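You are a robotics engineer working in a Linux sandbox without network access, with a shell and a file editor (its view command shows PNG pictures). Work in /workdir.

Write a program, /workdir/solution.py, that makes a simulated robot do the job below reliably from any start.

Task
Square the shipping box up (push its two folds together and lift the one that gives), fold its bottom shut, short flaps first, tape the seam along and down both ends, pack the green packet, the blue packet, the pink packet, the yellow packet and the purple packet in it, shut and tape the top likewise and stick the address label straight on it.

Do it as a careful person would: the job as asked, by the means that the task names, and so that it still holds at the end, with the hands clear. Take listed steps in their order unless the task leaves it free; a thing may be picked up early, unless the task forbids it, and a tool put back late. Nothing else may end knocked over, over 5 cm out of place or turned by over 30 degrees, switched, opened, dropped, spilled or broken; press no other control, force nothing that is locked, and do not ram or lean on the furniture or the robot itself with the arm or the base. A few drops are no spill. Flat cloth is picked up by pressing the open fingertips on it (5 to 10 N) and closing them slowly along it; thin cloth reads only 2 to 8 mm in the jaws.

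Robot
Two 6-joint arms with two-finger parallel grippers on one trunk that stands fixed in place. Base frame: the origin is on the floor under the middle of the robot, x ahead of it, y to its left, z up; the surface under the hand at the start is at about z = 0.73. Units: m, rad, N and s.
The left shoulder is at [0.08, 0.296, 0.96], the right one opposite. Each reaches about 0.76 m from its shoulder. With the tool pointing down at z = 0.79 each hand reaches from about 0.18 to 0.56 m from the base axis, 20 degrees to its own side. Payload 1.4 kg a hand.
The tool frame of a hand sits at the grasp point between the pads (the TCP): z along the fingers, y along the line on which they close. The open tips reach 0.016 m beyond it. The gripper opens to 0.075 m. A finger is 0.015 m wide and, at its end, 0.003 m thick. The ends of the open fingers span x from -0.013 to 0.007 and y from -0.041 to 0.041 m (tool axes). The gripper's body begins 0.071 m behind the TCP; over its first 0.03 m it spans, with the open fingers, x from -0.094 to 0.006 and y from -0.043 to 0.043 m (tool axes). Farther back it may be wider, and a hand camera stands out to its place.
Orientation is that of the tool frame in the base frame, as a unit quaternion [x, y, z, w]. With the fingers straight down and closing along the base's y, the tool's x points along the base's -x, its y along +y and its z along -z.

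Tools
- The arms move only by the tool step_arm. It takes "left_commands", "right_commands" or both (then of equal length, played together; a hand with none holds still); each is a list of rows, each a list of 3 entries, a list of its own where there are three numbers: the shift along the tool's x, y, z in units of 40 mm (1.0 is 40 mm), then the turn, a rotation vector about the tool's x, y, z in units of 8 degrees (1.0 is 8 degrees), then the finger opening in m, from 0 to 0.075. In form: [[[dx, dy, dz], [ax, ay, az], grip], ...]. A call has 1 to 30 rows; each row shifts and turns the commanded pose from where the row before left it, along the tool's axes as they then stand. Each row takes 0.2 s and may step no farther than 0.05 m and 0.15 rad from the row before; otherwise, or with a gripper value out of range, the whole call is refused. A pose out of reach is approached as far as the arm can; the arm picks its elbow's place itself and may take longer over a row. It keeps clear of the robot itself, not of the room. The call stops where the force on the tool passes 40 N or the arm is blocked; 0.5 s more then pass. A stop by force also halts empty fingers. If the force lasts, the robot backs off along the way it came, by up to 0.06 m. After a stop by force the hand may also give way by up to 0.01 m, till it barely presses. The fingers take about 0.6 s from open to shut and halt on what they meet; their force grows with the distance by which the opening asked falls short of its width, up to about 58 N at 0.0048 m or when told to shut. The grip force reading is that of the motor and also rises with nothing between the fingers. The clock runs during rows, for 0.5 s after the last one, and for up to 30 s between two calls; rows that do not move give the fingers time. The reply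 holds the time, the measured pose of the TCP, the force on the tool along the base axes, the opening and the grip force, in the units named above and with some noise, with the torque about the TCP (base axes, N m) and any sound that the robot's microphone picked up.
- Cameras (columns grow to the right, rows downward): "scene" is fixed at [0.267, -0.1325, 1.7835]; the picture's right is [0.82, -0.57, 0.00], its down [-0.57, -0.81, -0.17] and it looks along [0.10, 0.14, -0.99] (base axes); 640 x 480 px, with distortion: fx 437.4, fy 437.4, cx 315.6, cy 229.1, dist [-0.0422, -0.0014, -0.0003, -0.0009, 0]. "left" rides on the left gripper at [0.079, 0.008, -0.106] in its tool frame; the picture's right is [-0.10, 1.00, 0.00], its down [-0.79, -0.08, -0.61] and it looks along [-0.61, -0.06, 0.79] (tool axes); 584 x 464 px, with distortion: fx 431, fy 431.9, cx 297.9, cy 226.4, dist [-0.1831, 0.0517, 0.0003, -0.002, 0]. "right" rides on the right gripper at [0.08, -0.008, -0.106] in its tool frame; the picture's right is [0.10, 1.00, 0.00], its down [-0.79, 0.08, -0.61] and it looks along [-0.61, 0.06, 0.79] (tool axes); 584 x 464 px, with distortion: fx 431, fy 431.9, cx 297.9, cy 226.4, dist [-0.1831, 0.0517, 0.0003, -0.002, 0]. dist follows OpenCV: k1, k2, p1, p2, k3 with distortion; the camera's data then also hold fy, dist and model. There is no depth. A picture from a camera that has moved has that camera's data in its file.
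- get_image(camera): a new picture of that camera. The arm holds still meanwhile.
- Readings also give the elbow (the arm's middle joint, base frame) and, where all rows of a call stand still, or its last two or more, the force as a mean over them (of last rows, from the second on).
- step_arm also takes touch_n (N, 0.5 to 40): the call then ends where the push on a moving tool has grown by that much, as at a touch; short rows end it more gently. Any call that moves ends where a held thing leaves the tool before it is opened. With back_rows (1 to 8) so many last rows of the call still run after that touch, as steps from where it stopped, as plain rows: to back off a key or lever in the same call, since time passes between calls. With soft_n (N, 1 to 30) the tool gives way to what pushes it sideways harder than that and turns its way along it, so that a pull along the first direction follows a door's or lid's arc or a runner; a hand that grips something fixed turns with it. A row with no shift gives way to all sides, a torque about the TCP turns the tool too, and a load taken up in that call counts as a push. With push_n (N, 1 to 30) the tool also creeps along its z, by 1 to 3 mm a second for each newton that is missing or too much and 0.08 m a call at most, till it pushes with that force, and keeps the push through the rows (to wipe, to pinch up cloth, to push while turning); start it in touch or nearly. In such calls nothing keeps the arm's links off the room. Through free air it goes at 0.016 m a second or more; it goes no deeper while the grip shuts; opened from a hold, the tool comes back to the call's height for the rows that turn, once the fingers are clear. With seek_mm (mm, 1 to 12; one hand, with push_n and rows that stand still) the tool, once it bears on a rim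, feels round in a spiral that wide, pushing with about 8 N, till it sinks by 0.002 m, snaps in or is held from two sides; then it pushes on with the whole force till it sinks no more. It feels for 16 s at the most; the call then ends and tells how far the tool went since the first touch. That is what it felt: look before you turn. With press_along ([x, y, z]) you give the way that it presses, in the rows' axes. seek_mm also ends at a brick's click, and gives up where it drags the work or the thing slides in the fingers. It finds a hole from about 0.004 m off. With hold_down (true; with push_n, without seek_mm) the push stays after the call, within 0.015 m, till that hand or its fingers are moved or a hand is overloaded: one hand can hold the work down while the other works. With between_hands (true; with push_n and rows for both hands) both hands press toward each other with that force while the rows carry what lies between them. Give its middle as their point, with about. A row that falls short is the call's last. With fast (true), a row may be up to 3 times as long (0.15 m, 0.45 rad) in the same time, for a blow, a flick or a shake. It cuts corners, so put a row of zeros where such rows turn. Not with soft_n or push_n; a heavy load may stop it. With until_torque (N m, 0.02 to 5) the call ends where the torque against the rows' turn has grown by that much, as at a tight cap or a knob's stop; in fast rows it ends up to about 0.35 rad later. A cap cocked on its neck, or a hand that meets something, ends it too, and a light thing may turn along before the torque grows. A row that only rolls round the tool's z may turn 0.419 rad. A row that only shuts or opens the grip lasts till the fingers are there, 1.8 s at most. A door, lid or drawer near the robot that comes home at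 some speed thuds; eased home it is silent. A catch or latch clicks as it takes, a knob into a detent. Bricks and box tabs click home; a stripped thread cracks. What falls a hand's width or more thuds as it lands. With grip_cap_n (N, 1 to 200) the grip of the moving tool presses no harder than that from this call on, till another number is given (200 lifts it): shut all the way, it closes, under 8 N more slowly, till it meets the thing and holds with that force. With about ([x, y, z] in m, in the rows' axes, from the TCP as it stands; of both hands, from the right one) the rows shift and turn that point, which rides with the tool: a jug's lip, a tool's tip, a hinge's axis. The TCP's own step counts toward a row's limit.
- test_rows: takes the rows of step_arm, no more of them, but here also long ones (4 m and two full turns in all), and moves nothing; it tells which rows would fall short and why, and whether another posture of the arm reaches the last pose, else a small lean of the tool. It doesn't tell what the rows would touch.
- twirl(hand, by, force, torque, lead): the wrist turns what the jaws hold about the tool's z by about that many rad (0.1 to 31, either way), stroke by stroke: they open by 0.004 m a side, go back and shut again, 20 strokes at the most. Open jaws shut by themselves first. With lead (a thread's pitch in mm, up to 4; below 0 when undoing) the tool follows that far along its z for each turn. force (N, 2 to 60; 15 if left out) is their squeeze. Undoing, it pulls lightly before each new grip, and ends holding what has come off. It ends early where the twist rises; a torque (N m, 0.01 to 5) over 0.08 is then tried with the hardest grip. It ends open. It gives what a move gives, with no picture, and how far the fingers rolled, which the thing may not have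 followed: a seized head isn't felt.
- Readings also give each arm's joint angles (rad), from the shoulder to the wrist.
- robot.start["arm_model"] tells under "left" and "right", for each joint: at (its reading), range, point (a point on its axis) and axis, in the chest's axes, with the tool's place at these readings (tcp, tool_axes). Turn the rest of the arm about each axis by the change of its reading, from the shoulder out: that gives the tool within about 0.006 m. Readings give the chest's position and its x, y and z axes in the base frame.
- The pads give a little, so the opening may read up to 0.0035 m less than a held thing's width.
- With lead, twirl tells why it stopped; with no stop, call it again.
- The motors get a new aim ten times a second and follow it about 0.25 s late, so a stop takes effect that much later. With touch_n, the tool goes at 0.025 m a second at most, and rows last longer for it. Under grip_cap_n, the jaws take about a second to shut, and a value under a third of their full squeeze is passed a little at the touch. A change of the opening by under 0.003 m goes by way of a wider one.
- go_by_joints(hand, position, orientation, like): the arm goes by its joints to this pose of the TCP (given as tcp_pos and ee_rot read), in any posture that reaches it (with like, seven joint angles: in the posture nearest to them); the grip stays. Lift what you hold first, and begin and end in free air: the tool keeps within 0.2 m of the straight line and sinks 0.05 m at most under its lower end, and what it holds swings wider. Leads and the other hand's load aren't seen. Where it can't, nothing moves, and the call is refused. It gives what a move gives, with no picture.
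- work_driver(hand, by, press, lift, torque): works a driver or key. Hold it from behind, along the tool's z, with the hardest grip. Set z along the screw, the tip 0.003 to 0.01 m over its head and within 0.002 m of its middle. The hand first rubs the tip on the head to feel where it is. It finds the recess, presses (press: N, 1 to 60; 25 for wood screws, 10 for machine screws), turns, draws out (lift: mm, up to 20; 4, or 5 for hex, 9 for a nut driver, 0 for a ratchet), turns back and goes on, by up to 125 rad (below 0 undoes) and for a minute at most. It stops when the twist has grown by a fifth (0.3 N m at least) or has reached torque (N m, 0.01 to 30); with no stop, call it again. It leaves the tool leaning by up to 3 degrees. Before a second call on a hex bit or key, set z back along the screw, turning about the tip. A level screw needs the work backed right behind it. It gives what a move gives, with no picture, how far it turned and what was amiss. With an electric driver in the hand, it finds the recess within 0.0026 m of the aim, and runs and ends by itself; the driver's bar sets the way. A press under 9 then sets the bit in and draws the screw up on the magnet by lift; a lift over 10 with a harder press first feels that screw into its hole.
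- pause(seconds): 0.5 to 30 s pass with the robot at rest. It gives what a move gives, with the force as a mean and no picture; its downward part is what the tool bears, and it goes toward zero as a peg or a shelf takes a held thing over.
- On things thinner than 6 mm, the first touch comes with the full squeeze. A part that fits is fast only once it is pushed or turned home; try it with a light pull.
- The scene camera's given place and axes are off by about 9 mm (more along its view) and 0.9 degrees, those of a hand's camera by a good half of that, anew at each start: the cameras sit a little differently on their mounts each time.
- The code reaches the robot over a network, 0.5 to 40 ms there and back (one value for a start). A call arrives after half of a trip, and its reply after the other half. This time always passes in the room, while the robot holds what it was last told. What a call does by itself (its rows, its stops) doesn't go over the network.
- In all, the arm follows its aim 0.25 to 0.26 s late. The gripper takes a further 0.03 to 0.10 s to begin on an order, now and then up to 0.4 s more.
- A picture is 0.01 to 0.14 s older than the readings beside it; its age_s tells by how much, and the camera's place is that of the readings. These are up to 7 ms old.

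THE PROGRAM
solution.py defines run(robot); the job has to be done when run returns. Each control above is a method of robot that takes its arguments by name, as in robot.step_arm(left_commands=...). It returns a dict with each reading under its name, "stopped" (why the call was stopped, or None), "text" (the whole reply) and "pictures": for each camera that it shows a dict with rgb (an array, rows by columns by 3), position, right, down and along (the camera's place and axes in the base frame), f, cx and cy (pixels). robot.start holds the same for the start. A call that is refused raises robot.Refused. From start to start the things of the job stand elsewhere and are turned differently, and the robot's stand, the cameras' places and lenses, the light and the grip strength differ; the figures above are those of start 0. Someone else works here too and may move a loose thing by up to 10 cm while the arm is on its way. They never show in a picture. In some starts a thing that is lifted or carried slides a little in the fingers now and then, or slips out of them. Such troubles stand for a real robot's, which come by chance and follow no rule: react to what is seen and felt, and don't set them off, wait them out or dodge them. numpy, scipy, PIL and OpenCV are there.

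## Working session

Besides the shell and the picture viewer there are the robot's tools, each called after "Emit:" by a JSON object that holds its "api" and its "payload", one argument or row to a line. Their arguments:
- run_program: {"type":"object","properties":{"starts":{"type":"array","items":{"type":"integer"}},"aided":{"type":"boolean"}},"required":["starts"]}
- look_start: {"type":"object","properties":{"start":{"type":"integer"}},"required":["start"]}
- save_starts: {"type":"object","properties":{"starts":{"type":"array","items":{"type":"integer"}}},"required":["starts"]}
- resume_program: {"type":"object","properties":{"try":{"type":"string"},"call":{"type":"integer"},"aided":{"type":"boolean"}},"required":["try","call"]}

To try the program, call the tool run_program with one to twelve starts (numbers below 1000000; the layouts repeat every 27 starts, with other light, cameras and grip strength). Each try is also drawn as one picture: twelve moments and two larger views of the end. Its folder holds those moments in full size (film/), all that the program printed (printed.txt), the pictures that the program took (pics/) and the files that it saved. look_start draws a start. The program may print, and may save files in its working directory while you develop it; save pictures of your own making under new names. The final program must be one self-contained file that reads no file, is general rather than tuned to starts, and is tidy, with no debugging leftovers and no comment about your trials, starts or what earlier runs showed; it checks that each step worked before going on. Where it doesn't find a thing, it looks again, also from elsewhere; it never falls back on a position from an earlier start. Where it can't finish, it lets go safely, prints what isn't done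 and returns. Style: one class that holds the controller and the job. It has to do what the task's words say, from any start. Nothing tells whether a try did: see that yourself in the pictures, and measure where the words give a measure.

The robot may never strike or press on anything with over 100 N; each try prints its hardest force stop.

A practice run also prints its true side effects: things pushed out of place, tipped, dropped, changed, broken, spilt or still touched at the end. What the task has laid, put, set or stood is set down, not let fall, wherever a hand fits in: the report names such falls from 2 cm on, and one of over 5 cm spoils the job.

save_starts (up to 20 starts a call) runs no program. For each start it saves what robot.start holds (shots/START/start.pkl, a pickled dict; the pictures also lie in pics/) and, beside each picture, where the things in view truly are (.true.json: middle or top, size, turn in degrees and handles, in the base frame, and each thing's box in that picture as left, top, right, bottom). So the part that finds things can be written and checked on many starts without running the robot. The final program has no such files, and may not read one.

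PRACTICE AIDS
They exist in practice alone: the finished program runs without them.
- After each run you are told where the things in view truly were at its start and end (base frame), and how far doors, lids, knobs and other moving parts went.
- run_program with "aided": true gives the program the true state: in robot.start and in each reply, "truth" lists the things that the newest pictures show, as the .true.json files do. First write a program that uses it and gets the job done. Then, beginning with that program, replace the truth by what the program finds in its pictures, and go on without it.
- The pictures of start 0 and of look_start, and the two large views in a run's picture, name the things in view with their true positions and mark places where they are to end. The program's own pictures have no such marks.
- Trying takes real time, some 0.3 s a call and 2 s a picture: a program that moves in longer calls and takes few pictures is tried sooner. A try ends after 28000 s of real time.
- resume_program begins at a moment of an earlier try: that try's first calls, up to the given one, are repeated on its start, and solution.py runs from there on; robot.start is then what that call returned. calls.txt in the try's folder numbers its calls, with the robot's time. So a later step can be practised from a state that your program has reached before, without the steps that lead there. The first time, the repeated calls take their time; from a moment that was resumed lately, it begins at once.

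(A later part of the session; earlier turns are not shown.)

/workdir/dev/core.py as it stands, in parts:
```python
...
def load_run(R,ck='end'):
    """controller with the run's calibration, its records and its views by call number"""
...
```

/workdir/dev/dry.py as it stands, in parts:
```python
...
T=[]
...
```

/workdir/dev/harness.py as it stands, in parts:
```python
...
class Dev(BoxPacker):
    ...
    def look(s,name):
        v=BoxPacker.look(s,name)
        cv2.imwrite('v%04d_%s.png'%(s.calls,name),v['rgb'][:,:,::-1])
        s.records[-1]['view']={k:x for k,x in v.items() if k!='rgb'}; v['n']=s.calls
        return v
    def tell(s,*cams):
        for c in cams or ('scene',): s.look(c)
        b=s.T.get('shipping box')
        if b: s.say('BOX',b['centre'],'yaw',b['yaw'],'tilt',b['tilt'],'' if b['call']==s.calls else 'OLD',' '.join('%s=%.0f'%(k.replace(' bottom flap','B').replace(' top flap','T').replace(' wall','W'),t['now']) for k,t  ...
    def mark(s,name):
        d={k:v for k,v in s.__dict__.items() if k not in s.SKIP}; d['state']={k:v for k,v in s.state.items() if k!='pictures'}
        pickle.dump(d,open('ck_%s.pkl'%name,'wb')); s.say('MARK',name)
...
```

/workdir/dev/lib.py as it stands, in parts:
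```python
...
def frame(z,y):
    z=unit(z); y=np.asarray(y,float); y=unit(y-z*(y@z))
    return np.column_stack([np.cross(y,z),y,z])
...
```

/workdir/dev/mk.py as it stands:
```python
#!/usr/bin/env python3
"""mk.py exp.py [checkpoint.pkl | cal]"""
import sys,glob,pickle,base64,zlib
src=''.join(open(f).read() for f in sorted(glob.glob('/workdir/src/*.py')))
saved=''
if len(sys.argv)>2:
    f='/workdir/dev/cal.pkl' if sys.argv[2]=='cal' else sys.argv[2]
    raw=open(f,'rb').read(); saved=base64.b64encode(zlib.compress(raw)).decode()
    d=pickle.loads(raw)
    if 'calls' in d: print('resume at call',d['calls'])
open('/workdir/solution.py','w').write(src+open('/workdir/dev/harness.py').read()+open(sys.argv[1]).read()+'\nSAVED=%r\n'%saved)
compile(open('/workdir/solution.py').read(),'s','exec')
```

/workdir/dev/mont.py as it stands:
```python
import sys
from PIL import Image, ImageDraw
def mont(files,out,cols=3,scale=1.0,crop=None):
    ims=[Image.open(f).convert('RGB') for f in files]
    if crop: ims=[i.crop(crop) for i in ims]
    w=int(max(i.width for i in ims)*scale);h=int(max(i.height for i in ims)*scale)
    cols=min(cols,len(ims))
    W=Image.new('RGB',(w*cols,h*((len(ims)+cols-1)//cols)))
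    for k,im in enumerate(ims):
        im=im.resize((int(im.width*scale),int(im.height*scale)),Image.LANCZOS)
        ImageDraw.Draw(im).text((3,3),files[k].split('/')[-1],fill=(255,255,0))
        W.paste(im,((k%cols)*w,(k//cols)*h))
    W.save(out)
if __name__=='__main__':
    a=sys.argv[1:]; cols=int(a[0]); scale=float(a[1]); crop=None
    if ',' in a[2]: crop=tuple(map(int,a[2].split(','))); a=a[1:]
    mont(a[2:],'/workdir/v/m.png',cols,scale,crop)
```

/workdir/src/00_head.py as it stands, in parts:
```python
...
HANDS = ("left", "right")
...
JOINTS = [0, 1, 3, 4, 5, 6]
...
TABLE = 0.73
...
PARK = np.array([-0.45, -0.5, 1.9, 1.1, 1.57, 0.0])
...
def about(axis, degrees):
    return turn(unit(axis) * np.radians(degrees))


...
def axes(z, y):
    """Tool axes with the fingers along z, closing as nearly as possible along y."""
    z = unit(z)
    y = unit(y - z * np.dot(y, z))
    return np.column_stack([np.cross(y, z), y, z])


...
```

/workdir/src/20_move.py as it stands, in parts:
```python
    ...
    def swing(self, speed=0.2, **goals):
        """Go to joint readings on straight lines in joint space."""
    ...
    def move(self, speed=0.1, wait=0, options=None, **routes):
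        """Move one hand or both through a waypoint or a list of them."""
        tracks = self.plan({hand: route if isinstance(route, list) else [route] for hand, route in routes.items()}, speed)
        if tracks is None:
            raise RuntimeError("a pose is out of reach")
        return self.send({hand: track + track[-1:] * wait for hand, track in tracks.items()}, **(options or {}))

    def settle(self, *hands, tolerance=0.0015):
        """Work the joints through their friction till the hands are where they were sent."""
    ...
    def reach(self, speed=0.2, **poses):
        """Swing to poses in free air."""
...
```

View /workdir/v/m.png

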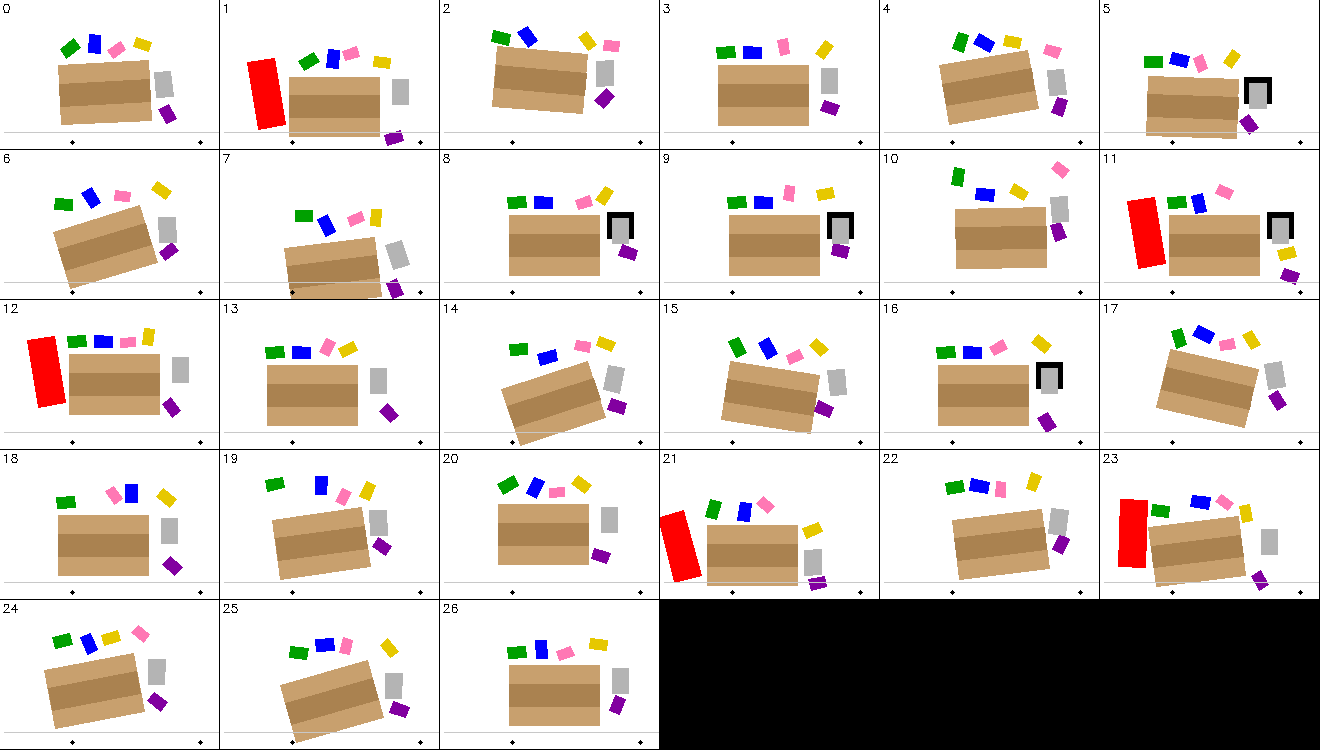

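```bash
cd /workdir && cat > src/25_room.py <<'E'
    # ---------------------------------------------------------------- clearance

    @staticmethod
    def hand_shape(opening):
        """Points on the surface of a gripper and its camera, in the tool frame."""
        points = []
        for z in np.arange(0.015, -0.06, -0.008):
            back = np.interp(-z, [-0.015, 0, 0.02, 0.04, 0.055], [0.006, 0.019, 0.038, 0.06, 0.092])
            thick = np.interp(-z, [-0.015, 0, 0.02, 0.04, 0.055], [0.002, 0.005, 0.012, 0.022, 0.028])
            for x in np.linspace(0.005, -back, 2 + int(back / 0.012)):
                points += [(x, s * (opening / 2 + y), z) for s in (1, -1) for y in (0, thick)]
        wide = max(0.047, opening / 2 + 0.028)
        points += [(x, y, z) for x in np.linspace(0.006, -0.094, 7) for y in np.linspace(-wide, wide, 7) for z in (-0.064, -0.09)]
        points += [(-0.045 + 0.032 * np.cos(a), 0.032 * np.sin(a), z) for a in np.arange(0, 6.28, 0.63)
                   for z in np.arange(-0.1, -0.22, -0.02)]
        points += [(x, 0, -0.125) for x in np.arange(0, 0.06, 0.015)]
        points += [(x, y, z) for x in (0.06, 0.08, 0.1) for y in (-0.025, 0, 0.025) for z in (-0.1, -0.12, -0.145)]
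        return np.array(points)

    @staticmethod
    def gaps(points, blocks):
        """Signed distance of each point from the nearest block (centre, axes, half sizes)."""
        nearest = np.full(points.shape[:-1], 1.0)
        for centre, rot, half in blocks:
            beyond = np.abs((points - centre) @ rot) - half
            nearest = np.minimum(nearest, np.linalg.norm(np.maximum(beyond, 0), axis=-1) + np.minimum(beyond.max(-1), 0))
        return nearest

    def clearance(self, place, rot, opening, blocks, skip=0.0):
        """Room between a gripper and the blocks, leaving out so much of the fingertips."""
        shape = self.hand_shape(opening)
        return self.gaps(place + shape[shape[:, 2] <= 0.0151 - skip] @ rot.T, blocks).min()
E
cat >> dev/harness.py <<'E'
def true_blocks(d,skip=()):
    B={}
    for k,t in d.T.items():
        if k.endswith('packet') or k in('address label',): B[k]=(np.array(t['centre']),about(Z,t['yaw']),np.array(t['size'])/2)
    l=d.T['address label']; R=about(Z,l['yaw']+90); B['feeder']=(np.array(l['centre'])+R@[0.026,0,-0.0375],R,np.array([0.06,0.06,0.0375]))
    g=d.T.get('red tape gun') or dict(centre=[0.474,0.409,0.759],yaw=10); R=about(Z,g['yaw']); c=np.array(g['centre'])
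    B['handle']=(c+R@[-0.093,-0.017,0],R,np.array([0.062,0.018,0.016])); B['head']=(c+R@[0.06,0,0],R,np.array([0.094,0.0625,0.029]))
    return {k:v for k,v in B.items() if k not in skip}
TABLE_BLOCK=(np.array([0.5,0,TABLE-0.5]),np.eye(3),np.array([2,2,0.5]))
def tool(lean_x,lean_y,y=Y,frame=np.eye(3)):
    """fingers pointing down, leaning toward +x and +y by so many degrees"""
    return frame@axes([np.tan(np.radians(lean_x)),np.tan(np.radians(lean_y)),-1],np.array(y,float))
def tip(p,R): return (np.array(p)-R[:,2]*0.015,R)
E
cat > dev/e2.py <<'E'
def main(d):
    d.swing(left=PARK,right=PARK); d.tell()
    b=d.T['shipping box']; c=np.array(b['centre']); F=about(Z,b['yaw']+90); c[2]=TABLE
    B=list(true_blocks(d).values())
    P=lambda x,y,z:c+F@[x,y,z]
    if DRY:
        for lx in (0,15,30,40):
            print(lx,[ '%d:%.0f/%.0f'%(ly,1000*d.clearance(*tip(P(-0.035,0.128,0),tool(lx,-ly,frame=F)),0,B),1000*d.clearance(*tip(P(-0.035,-0.3,0),tool(lx,ly,frame=F)),0,B)) for ly in (0,10,20,30,40)])
    RL=tool(10,-15,frame=F); RR=tool(30,25,frame=F)
    pl=lambda y,z,R=RL:tip(P(-0.03,y,z),R)
    pr=lambda y,z,R=RR:tip(P(-0.03,y,z),R)
    d.reach(left=(*pl(0.13,0.09),0.0),right=(*pr(-0.302,0.1),0.0))
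    d.move(left=pl(0.13,0.02),right=pr(-0.302,0.02)); d.settle(*HANDS); d.look('left');d.look('right')
    d.move(0.04,left=pl(0.13,0.000),right=pr(-0.302,0.000)); d.tell()
    d.move(0.02,left=pl(0.123,0.000),right=pr(-0.28,0.000)); d.tell('scene','right')
    arc=lambda a:pr(-0.12-0.155*np.cos(np.radians(a))-0.006*np.sin(np.radians(a)),0.155*np.sin(np.radians(a)))
    for rng in ((3,6,10),(15,20,30),(40,50,60)):
        d.move(0.04,right=[arc(a) for a in rng]); d.tell('scene','right')
    d.mark('s60')
    for a in (50,40,30):
        d.move(0.04,right=arc(a)); d.tell()
E
dev/mk.py dev/e2.py cal && dev/dry.py 9
```

```text
0 ['0:7/-3', '10:1/-11', '20:-7/-17', '30:-13/-28', '40:-28/-28']
15 ['0:19/10', '10:10/5', '20:1/1', '30:-5/-6', '40:-14/-17']
30 ['0:14/30', '10:5/20', '20:-1/11', '30:-8/4', '40:-16/1']
40 ['0:10/34', '10:2/29', '20:-5/24', '30:-11/18', '40:-14/10']
dry: 21 s, 26 calls
```

```bash
cd /workdir && sed -i 's/RL=tool(10,-15,frame=F); RR=tool(30,25,frame=F)/RL=tool(15,-12,frame=F); RR=tool(35,25,frame=F)/' dev/e2.py && dev/mk.py dev/e2.py cal && dev/dry.py 9 | tail -1
```

```text
dry: 21 s, 26 calls
```

Emit:
{"api": "run_program", "payload": {
  "starts": [9],
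  "aided": true
}}

```text
start 9: the program ran to its end; ended at 25 s after 29 calls; force stops 1, the hardest at 40 N; side effects: parcel is still touched; picture: runs/010_start9/film.png
truly, at the start (base frame, m): shipping box middle [0.415, 0.185, 0.732], turned -90.0 degrees; green packet middle [0.61, 0.27, 0.746], turned -87.0 degrees; shipping box inside top [0.37, 0.185, 0.818], turned -90.0 degrees; blue packet middle [0.61, 0.15, 0.745], turned -92.0 degrees; pink packet middle [0.654, 0.033, 0.742], turned -7.0 degrees; yellow packet middle [0.651, -0.132, 0.744], turned -78.0 degrees; purple packet middle [0.391, -0.2, 0.742], turned 75.0 degrees; address label middle [0.48, -0.2, 0.805], turned -90.0 degrees; shipping box back bottom flap middle [0.321, 0.015, 0.742], turned to 0.0 degrees (shut 90.0, open 0.0); shipping box back wall middle [0.415, 0.015, 0.742], turned to 178.0 degrees (shut 90.0, open 0.0); shipping box left bottom flap middle [0.325, 0.22, 0.739], turned to 0.0 degrees (shut 90.0, open 0.0); shipping box back top flap middle [0.509, 0.015, 0.742], turned to 0.0 degrees (shut 90.0, open 0.0); label feeder middle [0.506, -0.2, 0.767], turned -90.0 degrees; shipping box front bottom flap middle [0.321, 0.185, 0.732], turned to 0.0 degrees (shut 90.0, open 0.0); shipping box left wall middle [0.415, 0.22, 0.739], turned to 2.0 degrees (shut 90.0, open 0.0); shipping box left top flap middle [0.505, 0.22, 0.739], turned to 0.0 degrees (shut 90.0, open 0.0)
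truly, at the end (base frame, m): shipping box middle [0.416, 0.195, 0.732], turned -91.0 degrees; green packet middle [0.61, 0.27, 0.746], turned -87.0 degrees; shipping box inside top [0.372, 0.195, 0.818], turned -91.0 degrees; blue packet middle [0.61, 0.15, 0.745], turned -92.0 degrees; pink packet middle [0.654, 0.033, 0.742], turned -7.0 degrees; yellow packet middle [0.651, -0.132, 0.744], turned -78.0 degrees; purple packet middle [0.391, -0.2, 0.742], turned 75.0 degrees; address label middle [0.48, -0.2, 0.805], turned -90.0 degrees; shipping box left wall middle [0.417, 0.23, 0.739], turned to 2.0 degrees (shut 90.0, open 0.0); shipping box left bottom flap middle [0.327, 0.231, 0.739], turned to 0.0 degrees (shut 90.0, open 0.0); shipping box right wall middle [0.413, -0.011, 0.735], turned to 2.0 degrees (shut 90.0, open 0.0); shipping box right bottom flap middle [0.323, -0.009, 0.735], turned to -0.0 degrees (shut 90.0, open 0.0); shipping box back wall middle [0.414, 0.025, 0.742], turned to 178.0 degrees (shut 90.0, open 0.0); shipping box front bottom flap middle [0.322, 0.196, 0.732], turned to 0.0 degrees (shut 90.0, open 0.0); shipping box back bottom flap middle [0.32, 0.026, 0.742], turned to 0.0 degrees (shut 90.0, open 0.0); red tape gun middle [0.474, 0.409, 0.759], turned 10.0 degrees
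truly, parts that move: shipping box back bottom flap turns from 90 (shut) to 0 (open) degrees: 0 at the start, 0 to 0 on the way, 0 at the end; shipping box back wall turns from 90 (shut) to 0 (open) degrees: 178 at the start, 178 to 178 on the way, 178 at the end; shipping box left bottom flap turns from 90 (shut) to 0 (open) degrees: 0 at the start, 0 to 0 on the way, 0 at the end; shipping box back top flap turns from 90 (shut) to 0 (open) degrees: 0 at the start, 0 to 0 on the way, 0 at the end; shipping box front bottom flap turns from 90 (shut) to 0 (open) degrees: 0 at the start, 0 to 0 on the way, 0 at the end; shipping box left wall turns from 90 (shut) to 0 (open) degrees: 2 at the start, 2 to 2 on the way, 2 at the end; shipping box left top flap turns from 90 (shut) to 0 (open) degrees: 0 at the start, 0 to 0 on the way, 0 at the end; shipping box right wall turns from 90 (shut) to 0 (open) degrees: 2 at the start, 2 to 2 on the way, 2 at the end
```

```bash
cd /workdir && R=runs/010_start9; cat $R/log.txt | cut -c1-330; python3 dev/mont.py 3 0.75 $R/v*_left.png $R/v*_right.png
```

```text
#1 3.4 |l [0.268 0.396 1.071] e[-1.4 -1.3 -0.4] 0.5d F[ 3 -2  1] g74.9/0 |r [ 0.268 -0.4    1.073] e[-0.1  0.6 -0.5] 0.3d F[2 0 2] g75.0/0  
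#2 BOX [0.415, 0.185, 0.732] yaw -90.0 tilt 0  backB=0 backT=0 backW=178 frontB=0 leftB=0 leftT=0 leftW=2
#3 6.7 |l [0.38  0.318 0.831] e[-0.9  0.5 -3.1] 0.3d F[-3 -1  1] g0.0/41 |r [ 0.374 -0.124  0.839] e[-3.1 -1.4 -2.8] 0.5d F[ 0 -1  1] g0.0/40  
#4 8.2 |l [0.38  0.318 0.763] e[-1.4 -0.2 -1.5] 0.5d F[1 0 3] g0.0/40 |r [ 0.373 -0.123  0.761] e[-3.7 -0.3 -0.8] 0.6d F[1 0 4] g0.0/41  
#5 9.0 |l [0.381 0.317 0.763] e[-0.5 -1.4 -0.9] 0.4d F[ 4  2 -1] g0.0/40 |r [ 0.379 -0.123  0.76 ] e[ 1.6 -0.3 -1.4] 0.3d F[-2 -2 -1] g0.0/41  
#6 9.8 |l [0.382 0.318 0.765] e[1.2 0.3 1. ] 0.1d F[-1  0 -4] g0.0/40 |r [ 0.374 -0.123  0.759] e[-2.8 -0.3 -2.6] 0.5d F[ 3  1 -3] g0.0/41  
#7 10.6 |l [0.381 0.319 0.764] e[ 0.2  0.7 -0.5] 0.4d F[ 3  1 -1] g0.0/40 |r [ 0.38  -0.121  0.764] e[3.1 1.1 2.4] 0.6d F[ 0  0 -4] g0.0/40  
#10 12.1 |l [0.377 0.318 0.748] e[-4.3  0.1  3.7] 0.9d F[-1  0  2] g0.0/41 |r [ 0.379 -0.12   0.748] e[2.6 2.6 6.7] 0.6d F[ 0  1 -1] g0.0/0 stopped in row 3 (right hand): the force on the tool passed its limit at 40 N (the readings are from after the stop); the commanded pose is now the measured one stops so far: 1, the hardest 
#11 BOX [0.415, 0.185, 0.732] yaw -90.0 tilt 0  backB=0 backW=178 frontB=0 leftB=0 leftW=2 rightB=-0 rightW=2
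#12 13.8 |l [0.378 0.317 0.747] e[-3.1  6.2  3.3] 1.3d F[-1  4 10] g0.0/40 |r [ 0.38  -0.116  0.746] e[  3.  -15.8   4.6] 3.3d F[-11 -12  19] g0.1/2  stops so far: 1, the hardest at 40 N
#14 BOX [0.415, 0.185, 0.732] yaw -90.0 tilt 0  backB=0 backW=178 frontB=0 leftB=0 leftW=2 rightB=-0 rightW=2
#15 15.7 |r [ 0.379 -0.098  0.766] e[ 1.9 -3.9 -2.8] 1.7d F[-1 -1 -3] g0.1/0  stops so far: 1, the hardest at 40 N
#17 BOX [0.416, 0.195, 0.732] yaw -91.0 tilt 0  backB=0 backW=178 frontB=0 leftB=0 leftW=2 rightB=-0 rightW=2
#18 17.9 |r [ 0.378 -0.079  0.817] e[ 1.  -1.1 -2.2] 0.8d F[ 0 -1 -3] g0.1/0  stops so far: 1, the hardest at 40 N
#20 BOX [0.416, 0.195, 0.732] yaw -91.0 tilt 0  backB=0 backW=178 frontB=0 leftB=0 leftW=2 rightB=-0 rightW=2
#21 21.0 |r [ 0.377 -0.024  0.872] e[ 0.6 -0.6 -4. ] 1.0d F[-3 -4 -1] g0.1/0  stops so far: 1, the hardest at 40 N
#23 BOX [0.416, 0.195, 0.732] yaw -91.0 tilt 0  backB=0 backW=178 frontB=0 frontT=0 leftB=0 leftT=0 leftW=2 rightB=-0 rightW=2
#23 MARK s60
#24 22.4 |r [ 0.376 -0.046  0.855] e[-1.2 -1.8 -4.9] 1.1d F[ 3  3 -1] g0.1/0  stops so far: 1, the hardest at 40 N
#25 BOX [0.416, 0.195, 0.732] yaw -91.0 tilt 0  backB=0 backW=178 frontB=0 frontT=0 leftB=0 leftT=0 leftW=2
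#26 24.0 |r [ 0.375 -0.066  0.835] e[-1.6 -2.8 -6. ] 1.0d F[-2  1  1] g0.1/0  stops so far: 1, the hardest at 40 N
#27 BOX [0.416, 0.195, 0.732] yaw -91.0 tilt 0  backB=0 backW=178 frontB=0 frontT=0 leftB=0 leftT=0 leftW=2
#28 25.4 |r [ 0.374 -0.079  0.814] e[-2.5 -1.8 -5. ] 1.2d F[0 1 2] g0.1/0  stops so far: 1, the hardest at 40 N
#29 BOX [0.416, 0.195, 0.732] yaw -91.0 tilt 0  backB=0 backW=178 frontB=0 frontT=0 leftB=0 leftT=0 leftW=2
#29 MARK end
```

View /workdir/v/m.png

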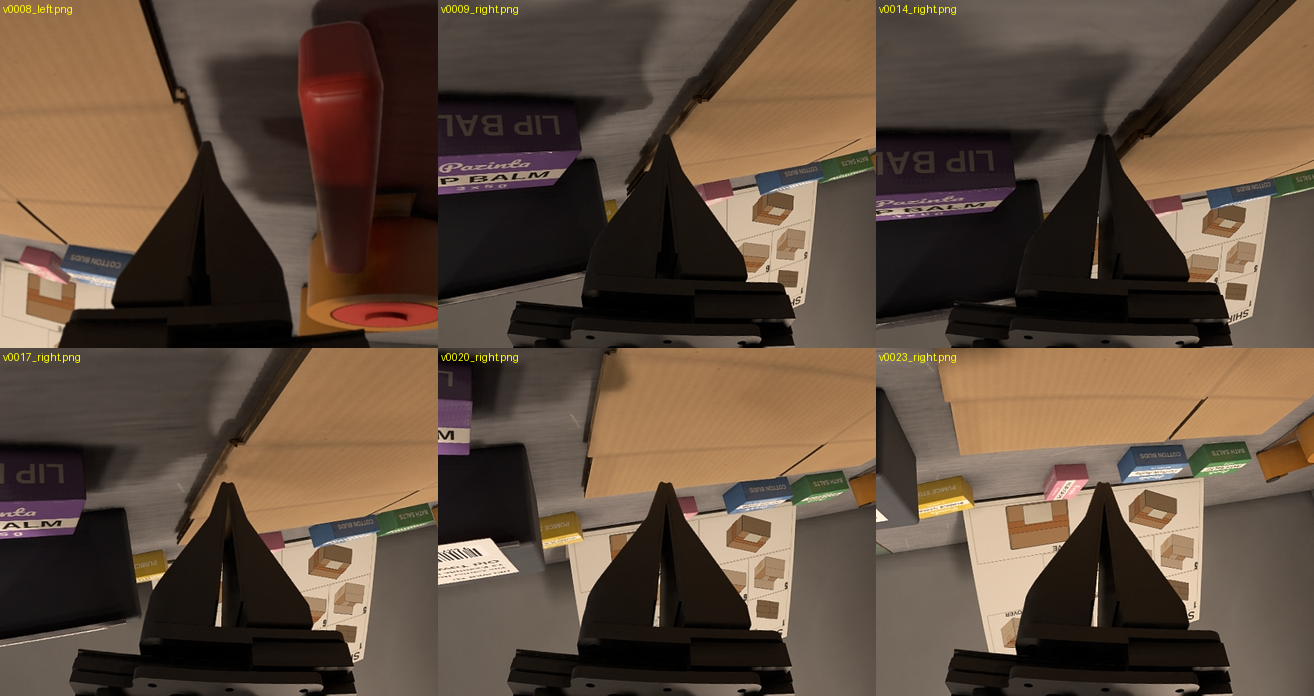

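```bash
cd /workdir && cat > /tmp/t.py <<'E'
exec(open('/workdir/dev/core.py').read())
for R in ('runs/010_start9',):
    b,rec,V=load_run(R)
    for h in HANDS:
        last=None
        for r in rec:
            if h+'_commands' not in r['kw']: continue
            q=np.array(r['reply'][h+'_joint angles'])[JOINTS]
            if last is not None and r['n']<12: print(h[0],r['n'],'moved',np.round((q-last)*1000).astype(int),'aim-q',np.round((r['aim'][h]-q)*1000).astype(int),'goal-q',np.round((r['goal'][h]-q)*1000).astype(int))
            last=q
print(rec[9]['reply']['text'])
E
python3 /tmp/t.py
```

```text
l 3 moved [ 299  804  201 -604 -206 -148] aim-q [ 6  4  9 -3 -9 -5] goal-q [ 1 -8 -4  6 -1  2]
l 4 moved [   2  182   87 -267    0   -4] aim-q [  2   8  12 -10  -9  -2] goal-q [-1 -4 -1 -1 -1  5]
l 5 moved [ 0 -2  2 -5 -7  5] aim-q [  2 -14  10  -5  -2   7] goal-q [-1 -2 -3  4  6  0]
l 6 moved [-2 -2 -9 10  5  0] aim-q [  4 -15  -6   3   9   7] goal-q [ 1  0  6 -6  1  0]
l 7 moved [ -2  -1  11 -15   0   2] aim-q [  6 -14   8   0   9   5] goal-q [ 3  1 -5  9  1 -2]
l 10 moved [  2  49  10 -40   5   0] aim-q [  4  27  10 -35   4   5] goal-q [  1  15  -3 -26  -4  -2]
r 3 moved [  872   655   505 -1191   -98   350] aim-q [ 7 12  2 -6 -4  8] goal-q [  2   0 -10   3   4   1]
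r 4 moved [   4  298   75 -373    0    4] aim-q [  4  15   5 -12   1   5] goal-q [-1  3 -8 -3  5 -2]
r 5 moved [ -2  12 -12  -9   7  -7] aim-q [ 6  7 -8 -6  6 -2] goal-q [ 1 -9  4  6 -2  5]
r 6 moved [ 2 -3  8  5 -5  7] aim-q [  4 -18   9  10  -5   5] goal-q [-1 -6 -4  1  3 -2]
r 7 moved [  0  -9 -12   5   5  -9] aim-q [  4 -14  -4   5   6   0] goal-q [-1  3  8 -4 -2  7]
r 10 moved [  2  70   2 -73  -5   4] aim-q [  2  34   0 -30  11  -3] goal-q [ -3  22   7 -21   3   3]
clock: 12.1
left_tcp_pos: [0.378, 0.3201, 0.7465]
left_ee_rot: [0.013, 0.988, -0.085, 0.129]
left_ft_force: [-1.0, 0.5, 1.5]
left_moment: [0.05, 0.04, -0.03]
left_finger_gap: 0.0
left_finger_force: 40.7
left_joint angles: [-0.15, 0.524, 0.0, 2.206, 0.182, 1.363, -0.152]
left_elbow: [0.2088, 0.3209, 1.1873]
right_tcp_pos: [0.3809, -0.1188, 0.7457]
right_ee_rot: [-0.055, 0.939, 0.171, 0.294]
right_ft_force: [0.1, 1.0, -0.9]
right_moment: [0.02, 0.04, 0.01]
right_finger_gap: 0.0
right_finger_force: 0.0
right_joint angles: [0.428, 0.522, 0.0, 2.468, -0.536, 1.47, 0.346]
right_elbow: [0.1962, -0.2381, 1.1879]
left joints allow a turn about the tool's z of: [1.92, -2.269]
right joints allow a turn about the tool's z of: [1.745, -2.443]
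chest position: [0.0, -0.0001, 0.96]
chest axes: [[1.0, 0.0, 0.0], [0.0, 1.0, 0.0], [0.0, 0.0, 1.0]]
stops so far: 1, the hardest at 40 N
stopped in row 3 (right hand): the force on the tool passed its limit at 40 N (the readings are from after the stop); the commanded pose is now the measured one
```

```bash
cd /workdir
cat > dev/e2.py <<'E'
def main(d):
    d.swing(left=PARK,right=PARK); d.tell()
    b=d.T['shipping box']; c=np.array(b['centre']); F=about(Z,b['yaw']+90); c[2]=TABLE
    P=lambda x,y,z:c+F@[x,y,z]
    RL=tool(15,-12,frame=F); RR=tool(35,25,frame=F)
    pl=lambda y,z,R=RL:tip(P(-0.03,y,z),R)
    pr=lambda y,z,R=RR:tip(P(-0.03,y,z),R)
    d.reach(left=(*pl(0.13,0.09),0.0),right=(*pr(-0.302,0.1),0.0))
    d.move(left=pl(0.13,0.025),right=pr(-0.302,0.025))
    d.move(0.015,left=pl(0.13,0.005),right=pr(-0.302,0.006))
    d.move(0.02,left=pl(0.118,0.005),right=pr(-0.288,0.006)); d.tell('right','left')
    arc=lambda a:pr(-0.12-0.165*np.cos(np.radians(a))-0.006*np.sin(np.radians(a)),0.006+0.165*np.sin(np.radians(a)))
    for rng in ((2,),(4,),(7,),(10,),(15,20),(30,),(40,50,60)):
        d.move(0.02,right=[arc(a) for a in rng]); d.tell('right')
    d.mark('s60')
    for a in (50,40,30):
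        d.move(0.04,right=arc(a)); d.tell()
E
dev/mk.py dev/e2.py cal && dev/dry.py 9 | tail -1
```

```text
dry: 28 s, 28 calls
```

Emit:
{"api": "run_program", "payload": {
  "starts": [9],
  "aided": true
}}

```text
start 9: the program ran to its end; ended at 29 s after 28 calls; force stops 0; side effects: parcel is still touched; picture: runs/011_start9/film.png
truly, at the start (base frame, m): shipping box middle [0.415, 0.185, 0.732], turned -90.0 degrees; green packet middle [0.61, 0.27, 0.746], turned -87.0 degrees; shipping box inside top [0.37, 0.185, 0.818], turned -90.0 degrees; blue packet middle [0.61, 0.15, 0.745], turned -92.0 degrees; pink packet middle [0.654, 0.033, 0.742], turned -7.0 degrees; yellow packet middle [0.651, -0.132, 0.744], turned -78.0 degrees; purple packet middle [0.391, -0.2, 0.742], turned 75.0 degrees; address label middle [0.48, -0.2, 0.805], turned -90.0 degrees; shipping box back bottom flap middle [0.321, 0.015, 0.742], turned to 0.0 degrees (shut 90.0, open 0.0); shipping box back wall middle [0.415, 0.015, 0.742], turned to 178.0 degrees (shut 90.0, open 0.0); shipping box left bottom flap middle [0.325, 0.22, 0.739], turned to 0.0 degrees (shut 90.0, open 0.0); shipping box back top flap middle [0.509, 0.015, 0.742], turned to 0.0 degrees (shut 90.0, open 0.0); label feeder middle [0.506, -0.2, 0.767], turned -90.0 degrees; shipping box front bottom flap middle [0.321, 0.185, 0.732], turned to 0.0 degrees (shut 90.0, open 0.0); shipping box left wall middle [0.415, 0.22, 0.739], turned to 2.0 degrees (shut 90.0, open 0.0); shipping box left top flap middle [0.505, 0.22, 0.739], turned to 0.0 degrees (shut 90.0, open 0.0)
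truly, at the end (base frame, m): shipping box middle [0.415, 0.187, 0.732], turned -90.0 degrees; green packet middle [0.61, 0.27, 0.746], turned -87.0 degrees; shipping box inside top [0.371, 0.186, 0.818], turned -90.0 degrees; blue packet middle [0.61, 0.15, 0.745], turned -92.0 degrees; pink packet middle [0.654, 0.033, 0.742], turned -7.0 degrees; yellow packet middle [0.651, -0.132, 0.744], turned -78.0 degrees; purple packet middle [0.391, -0.2, 0.742], turned 75.0 degrees; address label middle [0.48, -0.2, 0.805], turned -90.0 degrees; shipping box left wall middle [0.415, 0.222, 0.739], turned to 2.0 degrees (shut 90.0, open 0.0); shipping box left bottom flap middle [0.325, 0.221, 0.739], turned to 0.0 degrees (shut 90.0, open 0.0); shipping box right wall middle [0.416, -0.018, 0.735], turned to 2.0 degrees (shut 90.0, open 0.0); shipping box right bottom flap middle [0.326, -0.019, 0.735], turned to -0.0 degrees (shut 90.0, open 0.0); shipping box front bottom flap middle [0.321, 0.186, 0.732], turned to 0.0 degrees (shut 90.0, open 0.0); shipping box back wall middle [0.416, 0.017, 0.742], turned to 178.0 degrees (shut 90.0, open 0.0); shipping box back bottom flap middle [0.322, 0.016, 0.742], turned to 0.0 degrees (shut 90.0, open 0.0); shipping box left top flap middle [0.505, 0.222, 0.739], turned to 0.0 degrees (shut 90.0, open 0.0)
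truly, parts that move: shipping box back bottom flap turns from 90 (shut) to 0 (open) degrees: 0 at the start, 0 to 0 on the way, 0 at the end; shipping box back wall turns from 90 (shut) to 0 (open) degrees: 178 at the start, 178 to 178 on the way, 178 at the end; shipping box left bottom flap turns from 90 (shut) to 0 (open) degrees: 0 at the start, 0 to 0 on the way, 0 at the end; shipping box back top flap turns from 90 (shut) to 0 (open) degrees: 0 at the start, 0 to 0 on the way, 0 at the end; shipping box front bottom flap turns from 90 (shut) to 0 (open) degrees: 0 at the start, 0 to 0 on the way, 0 at the end; shipping box left wall turns from 90 (shut) to 0 (open) degrees: 2 at the start, 2 to 2 on the way, 2 at the end; shipping box left top flap turns from 90 (shut) to 0 (open) degrees: 0 at the start, 0 to 0 on the way, 0 at the end; shipping box right wall turns from 90 (shut) to 0 (open) degrees: 2 at the start, 2 to 2 on the way, 2 at the end
```

```bash
cd /workdir && R=runs/011_start9; cat $R/log.txt | cut -c1-190 | head -22; python3 dev/mont.py 3 1.5 150,60,440,300 $(ls $R/v*_left.png $R/v*_right.png | head -6)
```

```text
#1 3.4 |l [0.267 0.396 1.071] e[-1.8 -1.4 -0.6] 0.4d F[ 3 -2  2] g74.9/0 |r [ 0.267 -0.4    1.074] e[-0.3  0.6 -0. ] 0.5d F[3 1 3] g75.0/0  
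#2 BOX [0.415, 0.185, 0.732] yaw -90.0 tilt 0  backB=0 backT=0 backW=178 frontB=0 leftB=0 leftT=0 leftW=2
#3 6.5 |l [0.38  0.319 0.832] e[-1.   1.1 -2.3] 0.1d F[1 1 2] g0.0/41 |r [ 0.374 -0.123  0.839] e[-2.5 -1.  -2.2] 0.6d F[ 0 -1  3] g0.0/40  
#4 7.9 |l [0.379 0.318 0.768] e[-2.1  0.2 -1.3] 0.2d F[0 0 3] g0.0/40 |r [ 0.375 -0.122  0.765] e[-2.1  0.4 -1. ] 0.6d F[0 0 3] g0.0/41  
#5 9.8 |l [0.379 0.318 0.748] e[-2.6  0.2 -1.2] 0.3d F[2 1 4] g0.0/40 |r [ 0.373 -0.122  0.746] e[-4.2  0.1 -1.2] 0.7d F[-1 -2  8] g0.0/41  
#6 11.1 |l [0.379 0.309 0.749] e[-1.8  3.3 -0.7] 1.1d F[ 2  2 -2] g0.0/41 |r [ 0.372 -0.121  0.746] e[ -5.1 -12.7  -1.9] 2.6d F[ -9 -11  15] g0.0/40  
#8 BOX [0.415, 0.185, 0.732] yaw -90.0 tilt 0  backB=0 backW=178 frontB=0 leftB=0 leftT=0 leftW=2 rightB=-0 rightW=2
#9 12.2 |r [ 0.375 -0.109  0.751] e[-1.9 -3.5 -2. ] 1.7d F[ 1 -1 -1] g0.0/40  
#10 BOX [0.415, 0.186, 0.732] yaw -90.0 tilt 0  backB=0 backW=178 frontB=0 leftB=0 leftT=0 leftW=2 rightB=-0 rightW=2
#11 13.1 |r [ 0.377 -0.107  0.755] e[ 0.1 -2.1 -3.8] 1.3d F[ 0 -1 -2] g0.0/40  
#12 BOX [0.415, 0.187, 0.732] yaw -90.0 tilt 0  backB=0 backW=178 frontB=0 leftB=0 leftT=0 leftW=2 rightB=-0 rightW=2
#13 14.3 |r [ 0.38  -0.106  0.767] e[ 3.5 -1.2 -0.2] 1.1d F[-1  0 -5] g0.0/41  
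#14 BOX [0.415, 0.187, 0.732] yaw -90.0 tilt 0  backB=0 backW=178 frontB=0 leftB=0 leftT=0 leftW=2 rightB=-0 rightW=2
#15 15.5 |r [ 0.379 -0.105  0.777] e[ 1.9 -1.1  0.7] 0.9d F[ 0 -1 -2] g0.0/40  
#16 BOX [0.415, 0.187, 0.732] yaw -90.0 tilt 0  backB=0 backW=178 frontB=0 leftB=0 leftT=0 leftW=2 rightB=-0 rightW=2
#17 17.7 |r [ 0.379 -0.098  0.804] e[ 1.8 -0.5 -0. ] 0.4d F[ 0 -1 -3] g0.0/40  
#18 BOX [0.415, 0.187, 0.732] yaw -90.0 tilt 0  backB=0 backW=178 frontB=0 leftB=0 leftT=0 leftW=2 rightB=-0 rightW=2
#19 19.9 |r [ 0.378 -0.087  0.831] e[ 1.3 -0.3  1. ] 0.3d F[ 0  0 -2] g0.0/40  
#20 BOX [0.415, 0.187, 0.732] yaw -90.0 tilt 0  backB=0 backW=178 frontB=0 leftB=0 leftT=0 leftW=2 rightB=-0 rightW=2
#21 25.3 |r [ 0.377 -0.029  0.889] e[-0.2 -0.6 -1.2] 0.4d F[-1 -2 -2] g0.0/40  
#22 BOX [0.415, 0.187, 0.732] yaw -90.0 tilt 0  backB=0 backW=178 frontB=0 frontT=0 leftB=0 leftT=0 leftW=2 rightB=-0 rightW=2
#22 MARK s60
```

View /workdir/v/m.png

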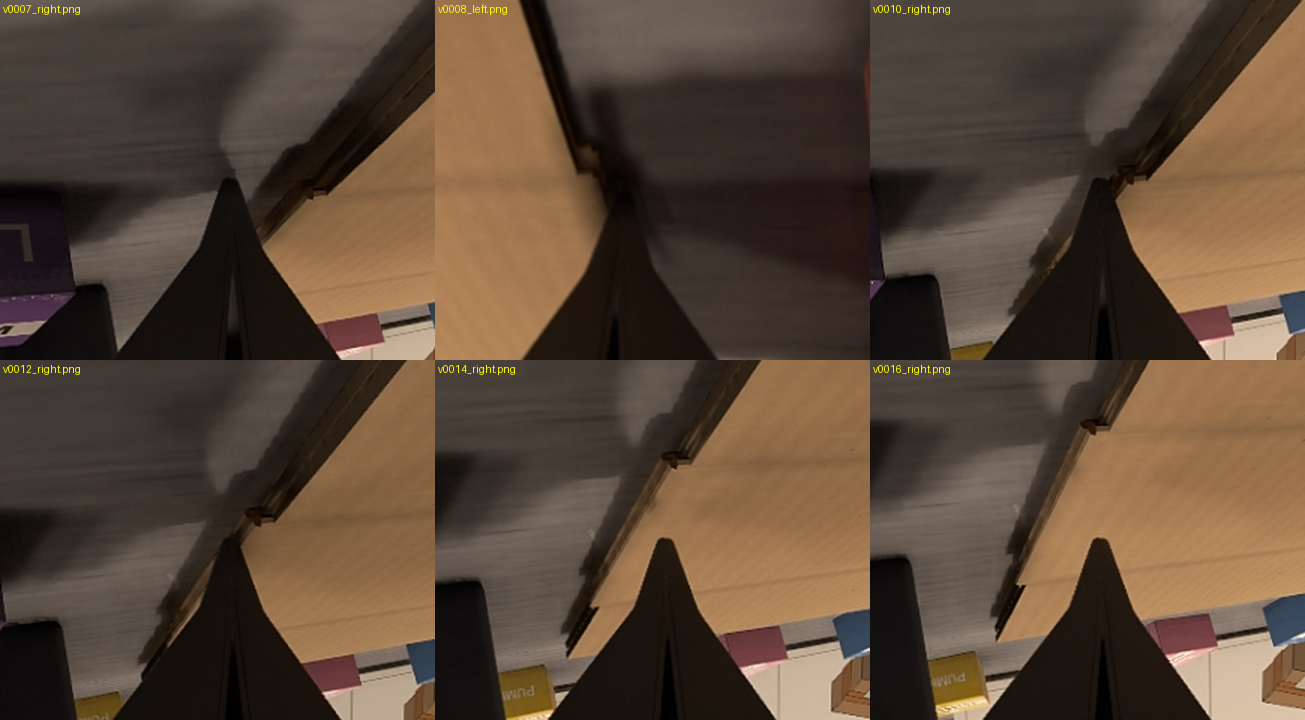

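```bash
cd /workdir && cat > dev/e2.py <<'E'
def main(d):
    d.swing(left=PARK,right=PARK); d.tell()
    b=d.T['shipping box']; c=np.array(b['centre']); F=about(Z,b['yaw']+90); c[2]=TABLE
    P=lambda x,y,z:c+F@[x,y,z]
    RL=tool(15,-12,frame=F); RR=tool(30,25,frame=F)
    pl=lambda y,z,R=RL:tip(P(-0.03,y,z),R)
    pr=lambda y,z,R=RR:tip(P(-0.03,y,z),R)
    d.reach(left=(*pl(0.13,0.09),0.0),right=(*pr(-0.302,0.1),0.0))
    d.move(left=pl(0.13,0.025),right=pr(-0.302,0.025))
    d.move(0.015,left=pl(0.13,0.005),right=pr(-0.302,0.009))
    d.move(0.02,left=pl(0.122,0.005),right=pr(-0.292,0.009)); d.tell('right','left')
    d.move(0.02,left=pl(0.113,0.005),right=pr(-0.28,0.009)); d.tell('right','left')
    arc=lambda a:pr(-0.12-0.158*np.cos(np.radians(a))-0.006*np.sin(np.radians(a)),0.009+0.158*np.sin(np.radians(a)))
    for rng in ((2,),(4,),(7,),(10,),(15,20),(30,),(40,50,60)):
        d.move(0.02,right=[arc(a) for a in rng]); d.tell('right')
    d.mark('s60')
    for a in (50,40,30):
        d.move(0.04,right=arc(a)); d.tell()
E
dev/mk.py dev/e2.py cal && dev/dry.py 9 | tail -1
```

```text
dry: 28 s, 31 calls
```

Emit:
{"api": "run_program", "payload": {
  "starts": [9],
  "aided": true
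}}

```text
start 9: the program ran to its end; ended at 30 s after 31 calls; force stops 0; side effects: parcel is still touched; parcel left is still touched; picture: runs/012_start9/film.png
truly, at the start (base frame, m): shipping box middle [0.415, 0.185, 0.732], turned -90.0 degrees; green packet middle [0.61, 0.27, 0.746], turned -87.0 degrees; shipping box inside top [0.37, 0.185, 0.818], turned -90.0 degrees; blue packet middle [0.61, 0.15, 0.745], turned -92.0 degrees; pink packet middle [0.654, 0.033, 0.742], turned -7.0 degrees; yellow packet middle [0.651, -0.132, 0.744], turned -78.0 degrees; purple packet middle [0.391, -0.2, 0.742], turned 75.0 degrees; address label middle [0.48, -0.2, 0.805], turned -90.0 degrees; shipping box back bottom flap middle [0.321, 0.015, 0.742], turned to 0.0 degrees (shut 90.0, open 0.0); shipping box back wall middle [0.415, 0.015, 0.742], turned to 178.0 degrees (shut 90.0, open 0.0); shipping box left bottom flap middle [0.325, 0.22, 0.739], turned to 0.0 degrees (shut 90.0, open 0.0); shipping box back top flap middle [0.509, 0.015, 0.742], turned to 0.0 degrees (shut 90.0, open 0.0); label feeder middle [0.506, -0.2, 0.767], turned -90.0 degrees; shipping box front bottom flap middle [0.321, 0.185, 0.732], turned to 0.0 degrees (shut 90.0, open 0.0); shipping box left wall middle [0.415, 0.22, 0.739], turned to 2.0 degrees (shut 90.0, open 0.0); shipping box left top flap middle [0.505, 0.22, 0.739], turned to 0.0 degrees (shut 90.0, open 0.0)
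truly, at the end (base frame, m): shipping box middle [0.415, 0.184, 0.732], turned -90.0 degrees; green packet middle [0.61, 0.27, 0.746], turned -87.0 degrees; shipping box inside top [0.37, 0.185, 0.818], turned -90.0 degrees; blue packet middle [0.61, 0.15, 0.745], turned -92.0 degrees; pink packet middle [0.654, 0.033, 0.742], turned -7.0 degrees; yellow packet middle [0.651, -0.132, 0.744], turned -78.0 degrees; purple packet middle [0.391, -0.2, 0.742], turned 75.0 degrees; address label middle [0.48, -0.2, 0.805], turned -90.0 degrees; shipping box left wall middle [0.415, 0.22, 0.739], turned to 2.0 degrees (shut 90.0, open 0.0); shipping box left bottom flap middle [0.325, 0.22, 0.739], turned to 0.0 degrees (shut 90.0, open 0.0); shipping box right wall middle [0.413, -0.021, 0.735], turned to 2.0 degrees (shut 90.0, open 0.0); shipping box right bottom flap middle [0.323, -0.02, 0.735], turned to -0.0 degrees (shut 90.0, open 0.0); shipping box back wall middle [0.413, 0.015, 0.742], turned to 178.0 degrees (shut 90.0, open 0.0); shipping box front bottom flap middle [0.321, 0.185, 0.732], turned to 0.0 degrees (shut 90.0, open 0.0); shipping box back bottom flap middle [0.32, 0.015, 0.742], turned to 0.0 degrees (shut 90.0, open 0.0); shipping box left top flap middle [0.505, 0.219, 0.739], turned to 0.0 degrees (shut 90.0, open 0.0)
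truly, parts that move: shipping box back bottom flap turns from 90 (shut) to 0 (open) degrees: 0 at the start, 0 to 0 on the way, 0 at the end; shipping box back wall turns from 90 (shut) to 0 (open) degrees: 178 at the start, 178 to 178 on the way, 178 at the end; shipping box left bottom flap turns from 90 (shut) to 0 (open) degrees: 0 at the start, 0 to 0 on the way, 0 at the end; shipping box back top flap turns from 90 (shut) to 0 (open) degrees: 0 at the start, 0 to 0 on the way, 0 at the end; shipping box front bottom flap turns from 90 (shut) to 0 (open) degrees: 0 at the start, 0 to 0 on the way, 0 at the end; shipping box left wall turns from 90 (shut) to 0 (open) degrees: 2 at the start, 2 to 2 on the way, 2 at the end; shipping box left top flap turns from 90 (shut) to 0 (open) degrees: 0 at the start, 0 to 0 on the way, 0 at the end; shipping box right wall turns from 90 (shut) to 0 (open) degrees: 2 at the start, 2 to 2 on the way, 2 at the end
```

```bash
cd /workdir && R=runs/012_start9; cat $R/log.txt | cut -c1-170 | tail -n +5; python3 dev/mont.py 5 0.9 150,60,440,300 $(ls $R/v*_left.png $R/v*_right.png | tail -10)
```

```text
#5 9.8 |l [0.379 0.318 0.748] e[-1.8  0.3 -0.9] 0.3d F[2 1 4] g0.0/40 |r [ 0.375 -0.123  0.749] e[-3.3 -0.6 -2.1] 0.7d F[1 0 2] g0.0/41  
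#6 10.9 |l [0.379 0.317 0.748] e[-2.   7.  -0.7] 1.5d F[2 3 0] g0.0/40 |r [ 0.379 -0.113  0.75 ] e[ 1.  -0.8 -1.3] 0.4d F[-3 -2  2] g0.0/41  
#8 BOX [0.415, 0.185, 0.732] yaw -90.0 tilt 0  backB=0 backW=178 frontB=0 leftB=0 leftT=0 leftW=2 rightB=-0 rightW=2
#9 12.2 |l [0.379 0.31  0.748] e[-1.9  8.7 -0.9] 1.8d F[2 4 0] g0.0/40 |r [ 0.38  -0.108  0.748] e[ 2.1 -6.9 -2.7] 1.7d F[-4 -4  1] g0.0/40  
#11 BOX [0.416, 0.188, 0.732] yaw -90.0 tilt 0  backB=0 backW=178 frontB=0 leftB=0 leftT=0 leftW=2 rightB=-0 rightW=2
#12 13.2 |r [ 0.378 -0.107  0.752] e[-0.2 -8.5 -5. ] 2.0d F[ 0 -1 -3] g0.0/40  
#13 BOX [0.415, 0.188, 0.732] yaw -91.0 tilt 0  backB=0 backW=178 frontB=0 leftB=0 leftT=0 leftW=2 rightB=-0 rightW=2
#14 14.2 |r [ 0.377 -0.107  0.758] e[-0.8 -8.2 -3.6] 2.1d F[ 0 -2 -4] g0.0/40  
#15 BOX [0.415, 0.188, 0.732] yaw -91.0 tilt 0  backB=0 backW=178 frontB=0 leftB=0 leftT=0 leftW=2 rightB=-0 rightW=2
#16 15.4 |r [ 0.381 -0.099  0.771] e[ 3.  -0.6  0.7] 0.9d F[-1 -1 -3] g0.0/41  
#17 BOX [0.415, 0.186, 0.732] yaw -91.0 tilt 0  backB=0 backW=178 frontB=0 leftB=0 leftT=0 leftW=2 rightB=-0 rightT=-0 rightW=2
#18 16.6 |r [ 0.38  -0.098  0.779] e[ 2.4 -0.8  0.7] 0.8d F[-1 -1 -2] g0.0/40  
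#19 BOX [0.415, 0.186, 0.732] yaw -91.0 tilt 0  backB=0 backW=178 frontB=0 leftB=0 leftW=2 rightB=-0 rightT=-0 rightW=2
#20 18.8 |r [ 0.379 -0.091  0.806] e[1.4 0.6 1. ] 0.4d F[ 0  0 -2] g0.0/41  
#21 BOX [0.415, 0.185, 0.732] yaw -91.0 tilt 0  backB=0 backW=178 frontB=0 leftB=0 leftT=0 leftW=2 rightB=-0 rightT=-0 rightW=2
#22 20.7 |r [ 0.378 -0.08   0.83 ] e[ 0.2 -0.  -0.1] 0.3d F[ 0 -1 -2] g0.0/41  
#23 BOX [0.415, 0.185, 0.732] yaw -91.0 tilt 0  backB=0 backW=178 frontB=0 leftB=0 leftT=0 leftW=2 rightB=-0 rightW=2
#24 25.5 |r [ 0.379 -0.025  0.888] e[ 1.3 -0.2  0.5] 0.2d F[-3 -4  0] g0.0/40  
#25 BOX [0.415, 0.185, 0.732] yaw -91.0 tilt 0  backB=0 backW=178 frontB=0 frontT=0 leftB=0 leftT=0 leftW=2 rightB=-0 rightW=2
#25 MARK s60
#26 26.9 |r [ 0.378 -0.048  0.872] e[-0.4 -1.3 -0.3] 0.4d F[ 2  3 -1] g0.0/40  
#27 BOX [0.415, 0.185, 0.732] yaw -90.0 tilt 0  backB=0 backT=0 backW=178 frontB=0 frontT=0 leftB=0 leftT=0 leftW=2
#28 28.3 |r [ 0.377 -0.067  0.851] e[-0.9 -1.7 -1.4] 0.3d F[2 2 2] g0.0/41  
#29 BOX [0.415, 0.185, 0.732] yaw -90.0 tilt 0  backB=0 backT=0 backW=178 frontB=0 frontT=0 leftB=0 leftT=0 leftW=2
#30 29.7 |r [ 0.377 -0.081  0.829] e[-0.6 -0.4 -0.8] 0.4d F[1 2 2] g0.0/41  
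#31 BOX [0.415, 0.184, 0.732] yaw -90.0 tilt 0  backB=0 backT=0 backW=178 frontB=0 frontT=0 leftB=0 leftT=0 leftW=2
#31 MARK end
```

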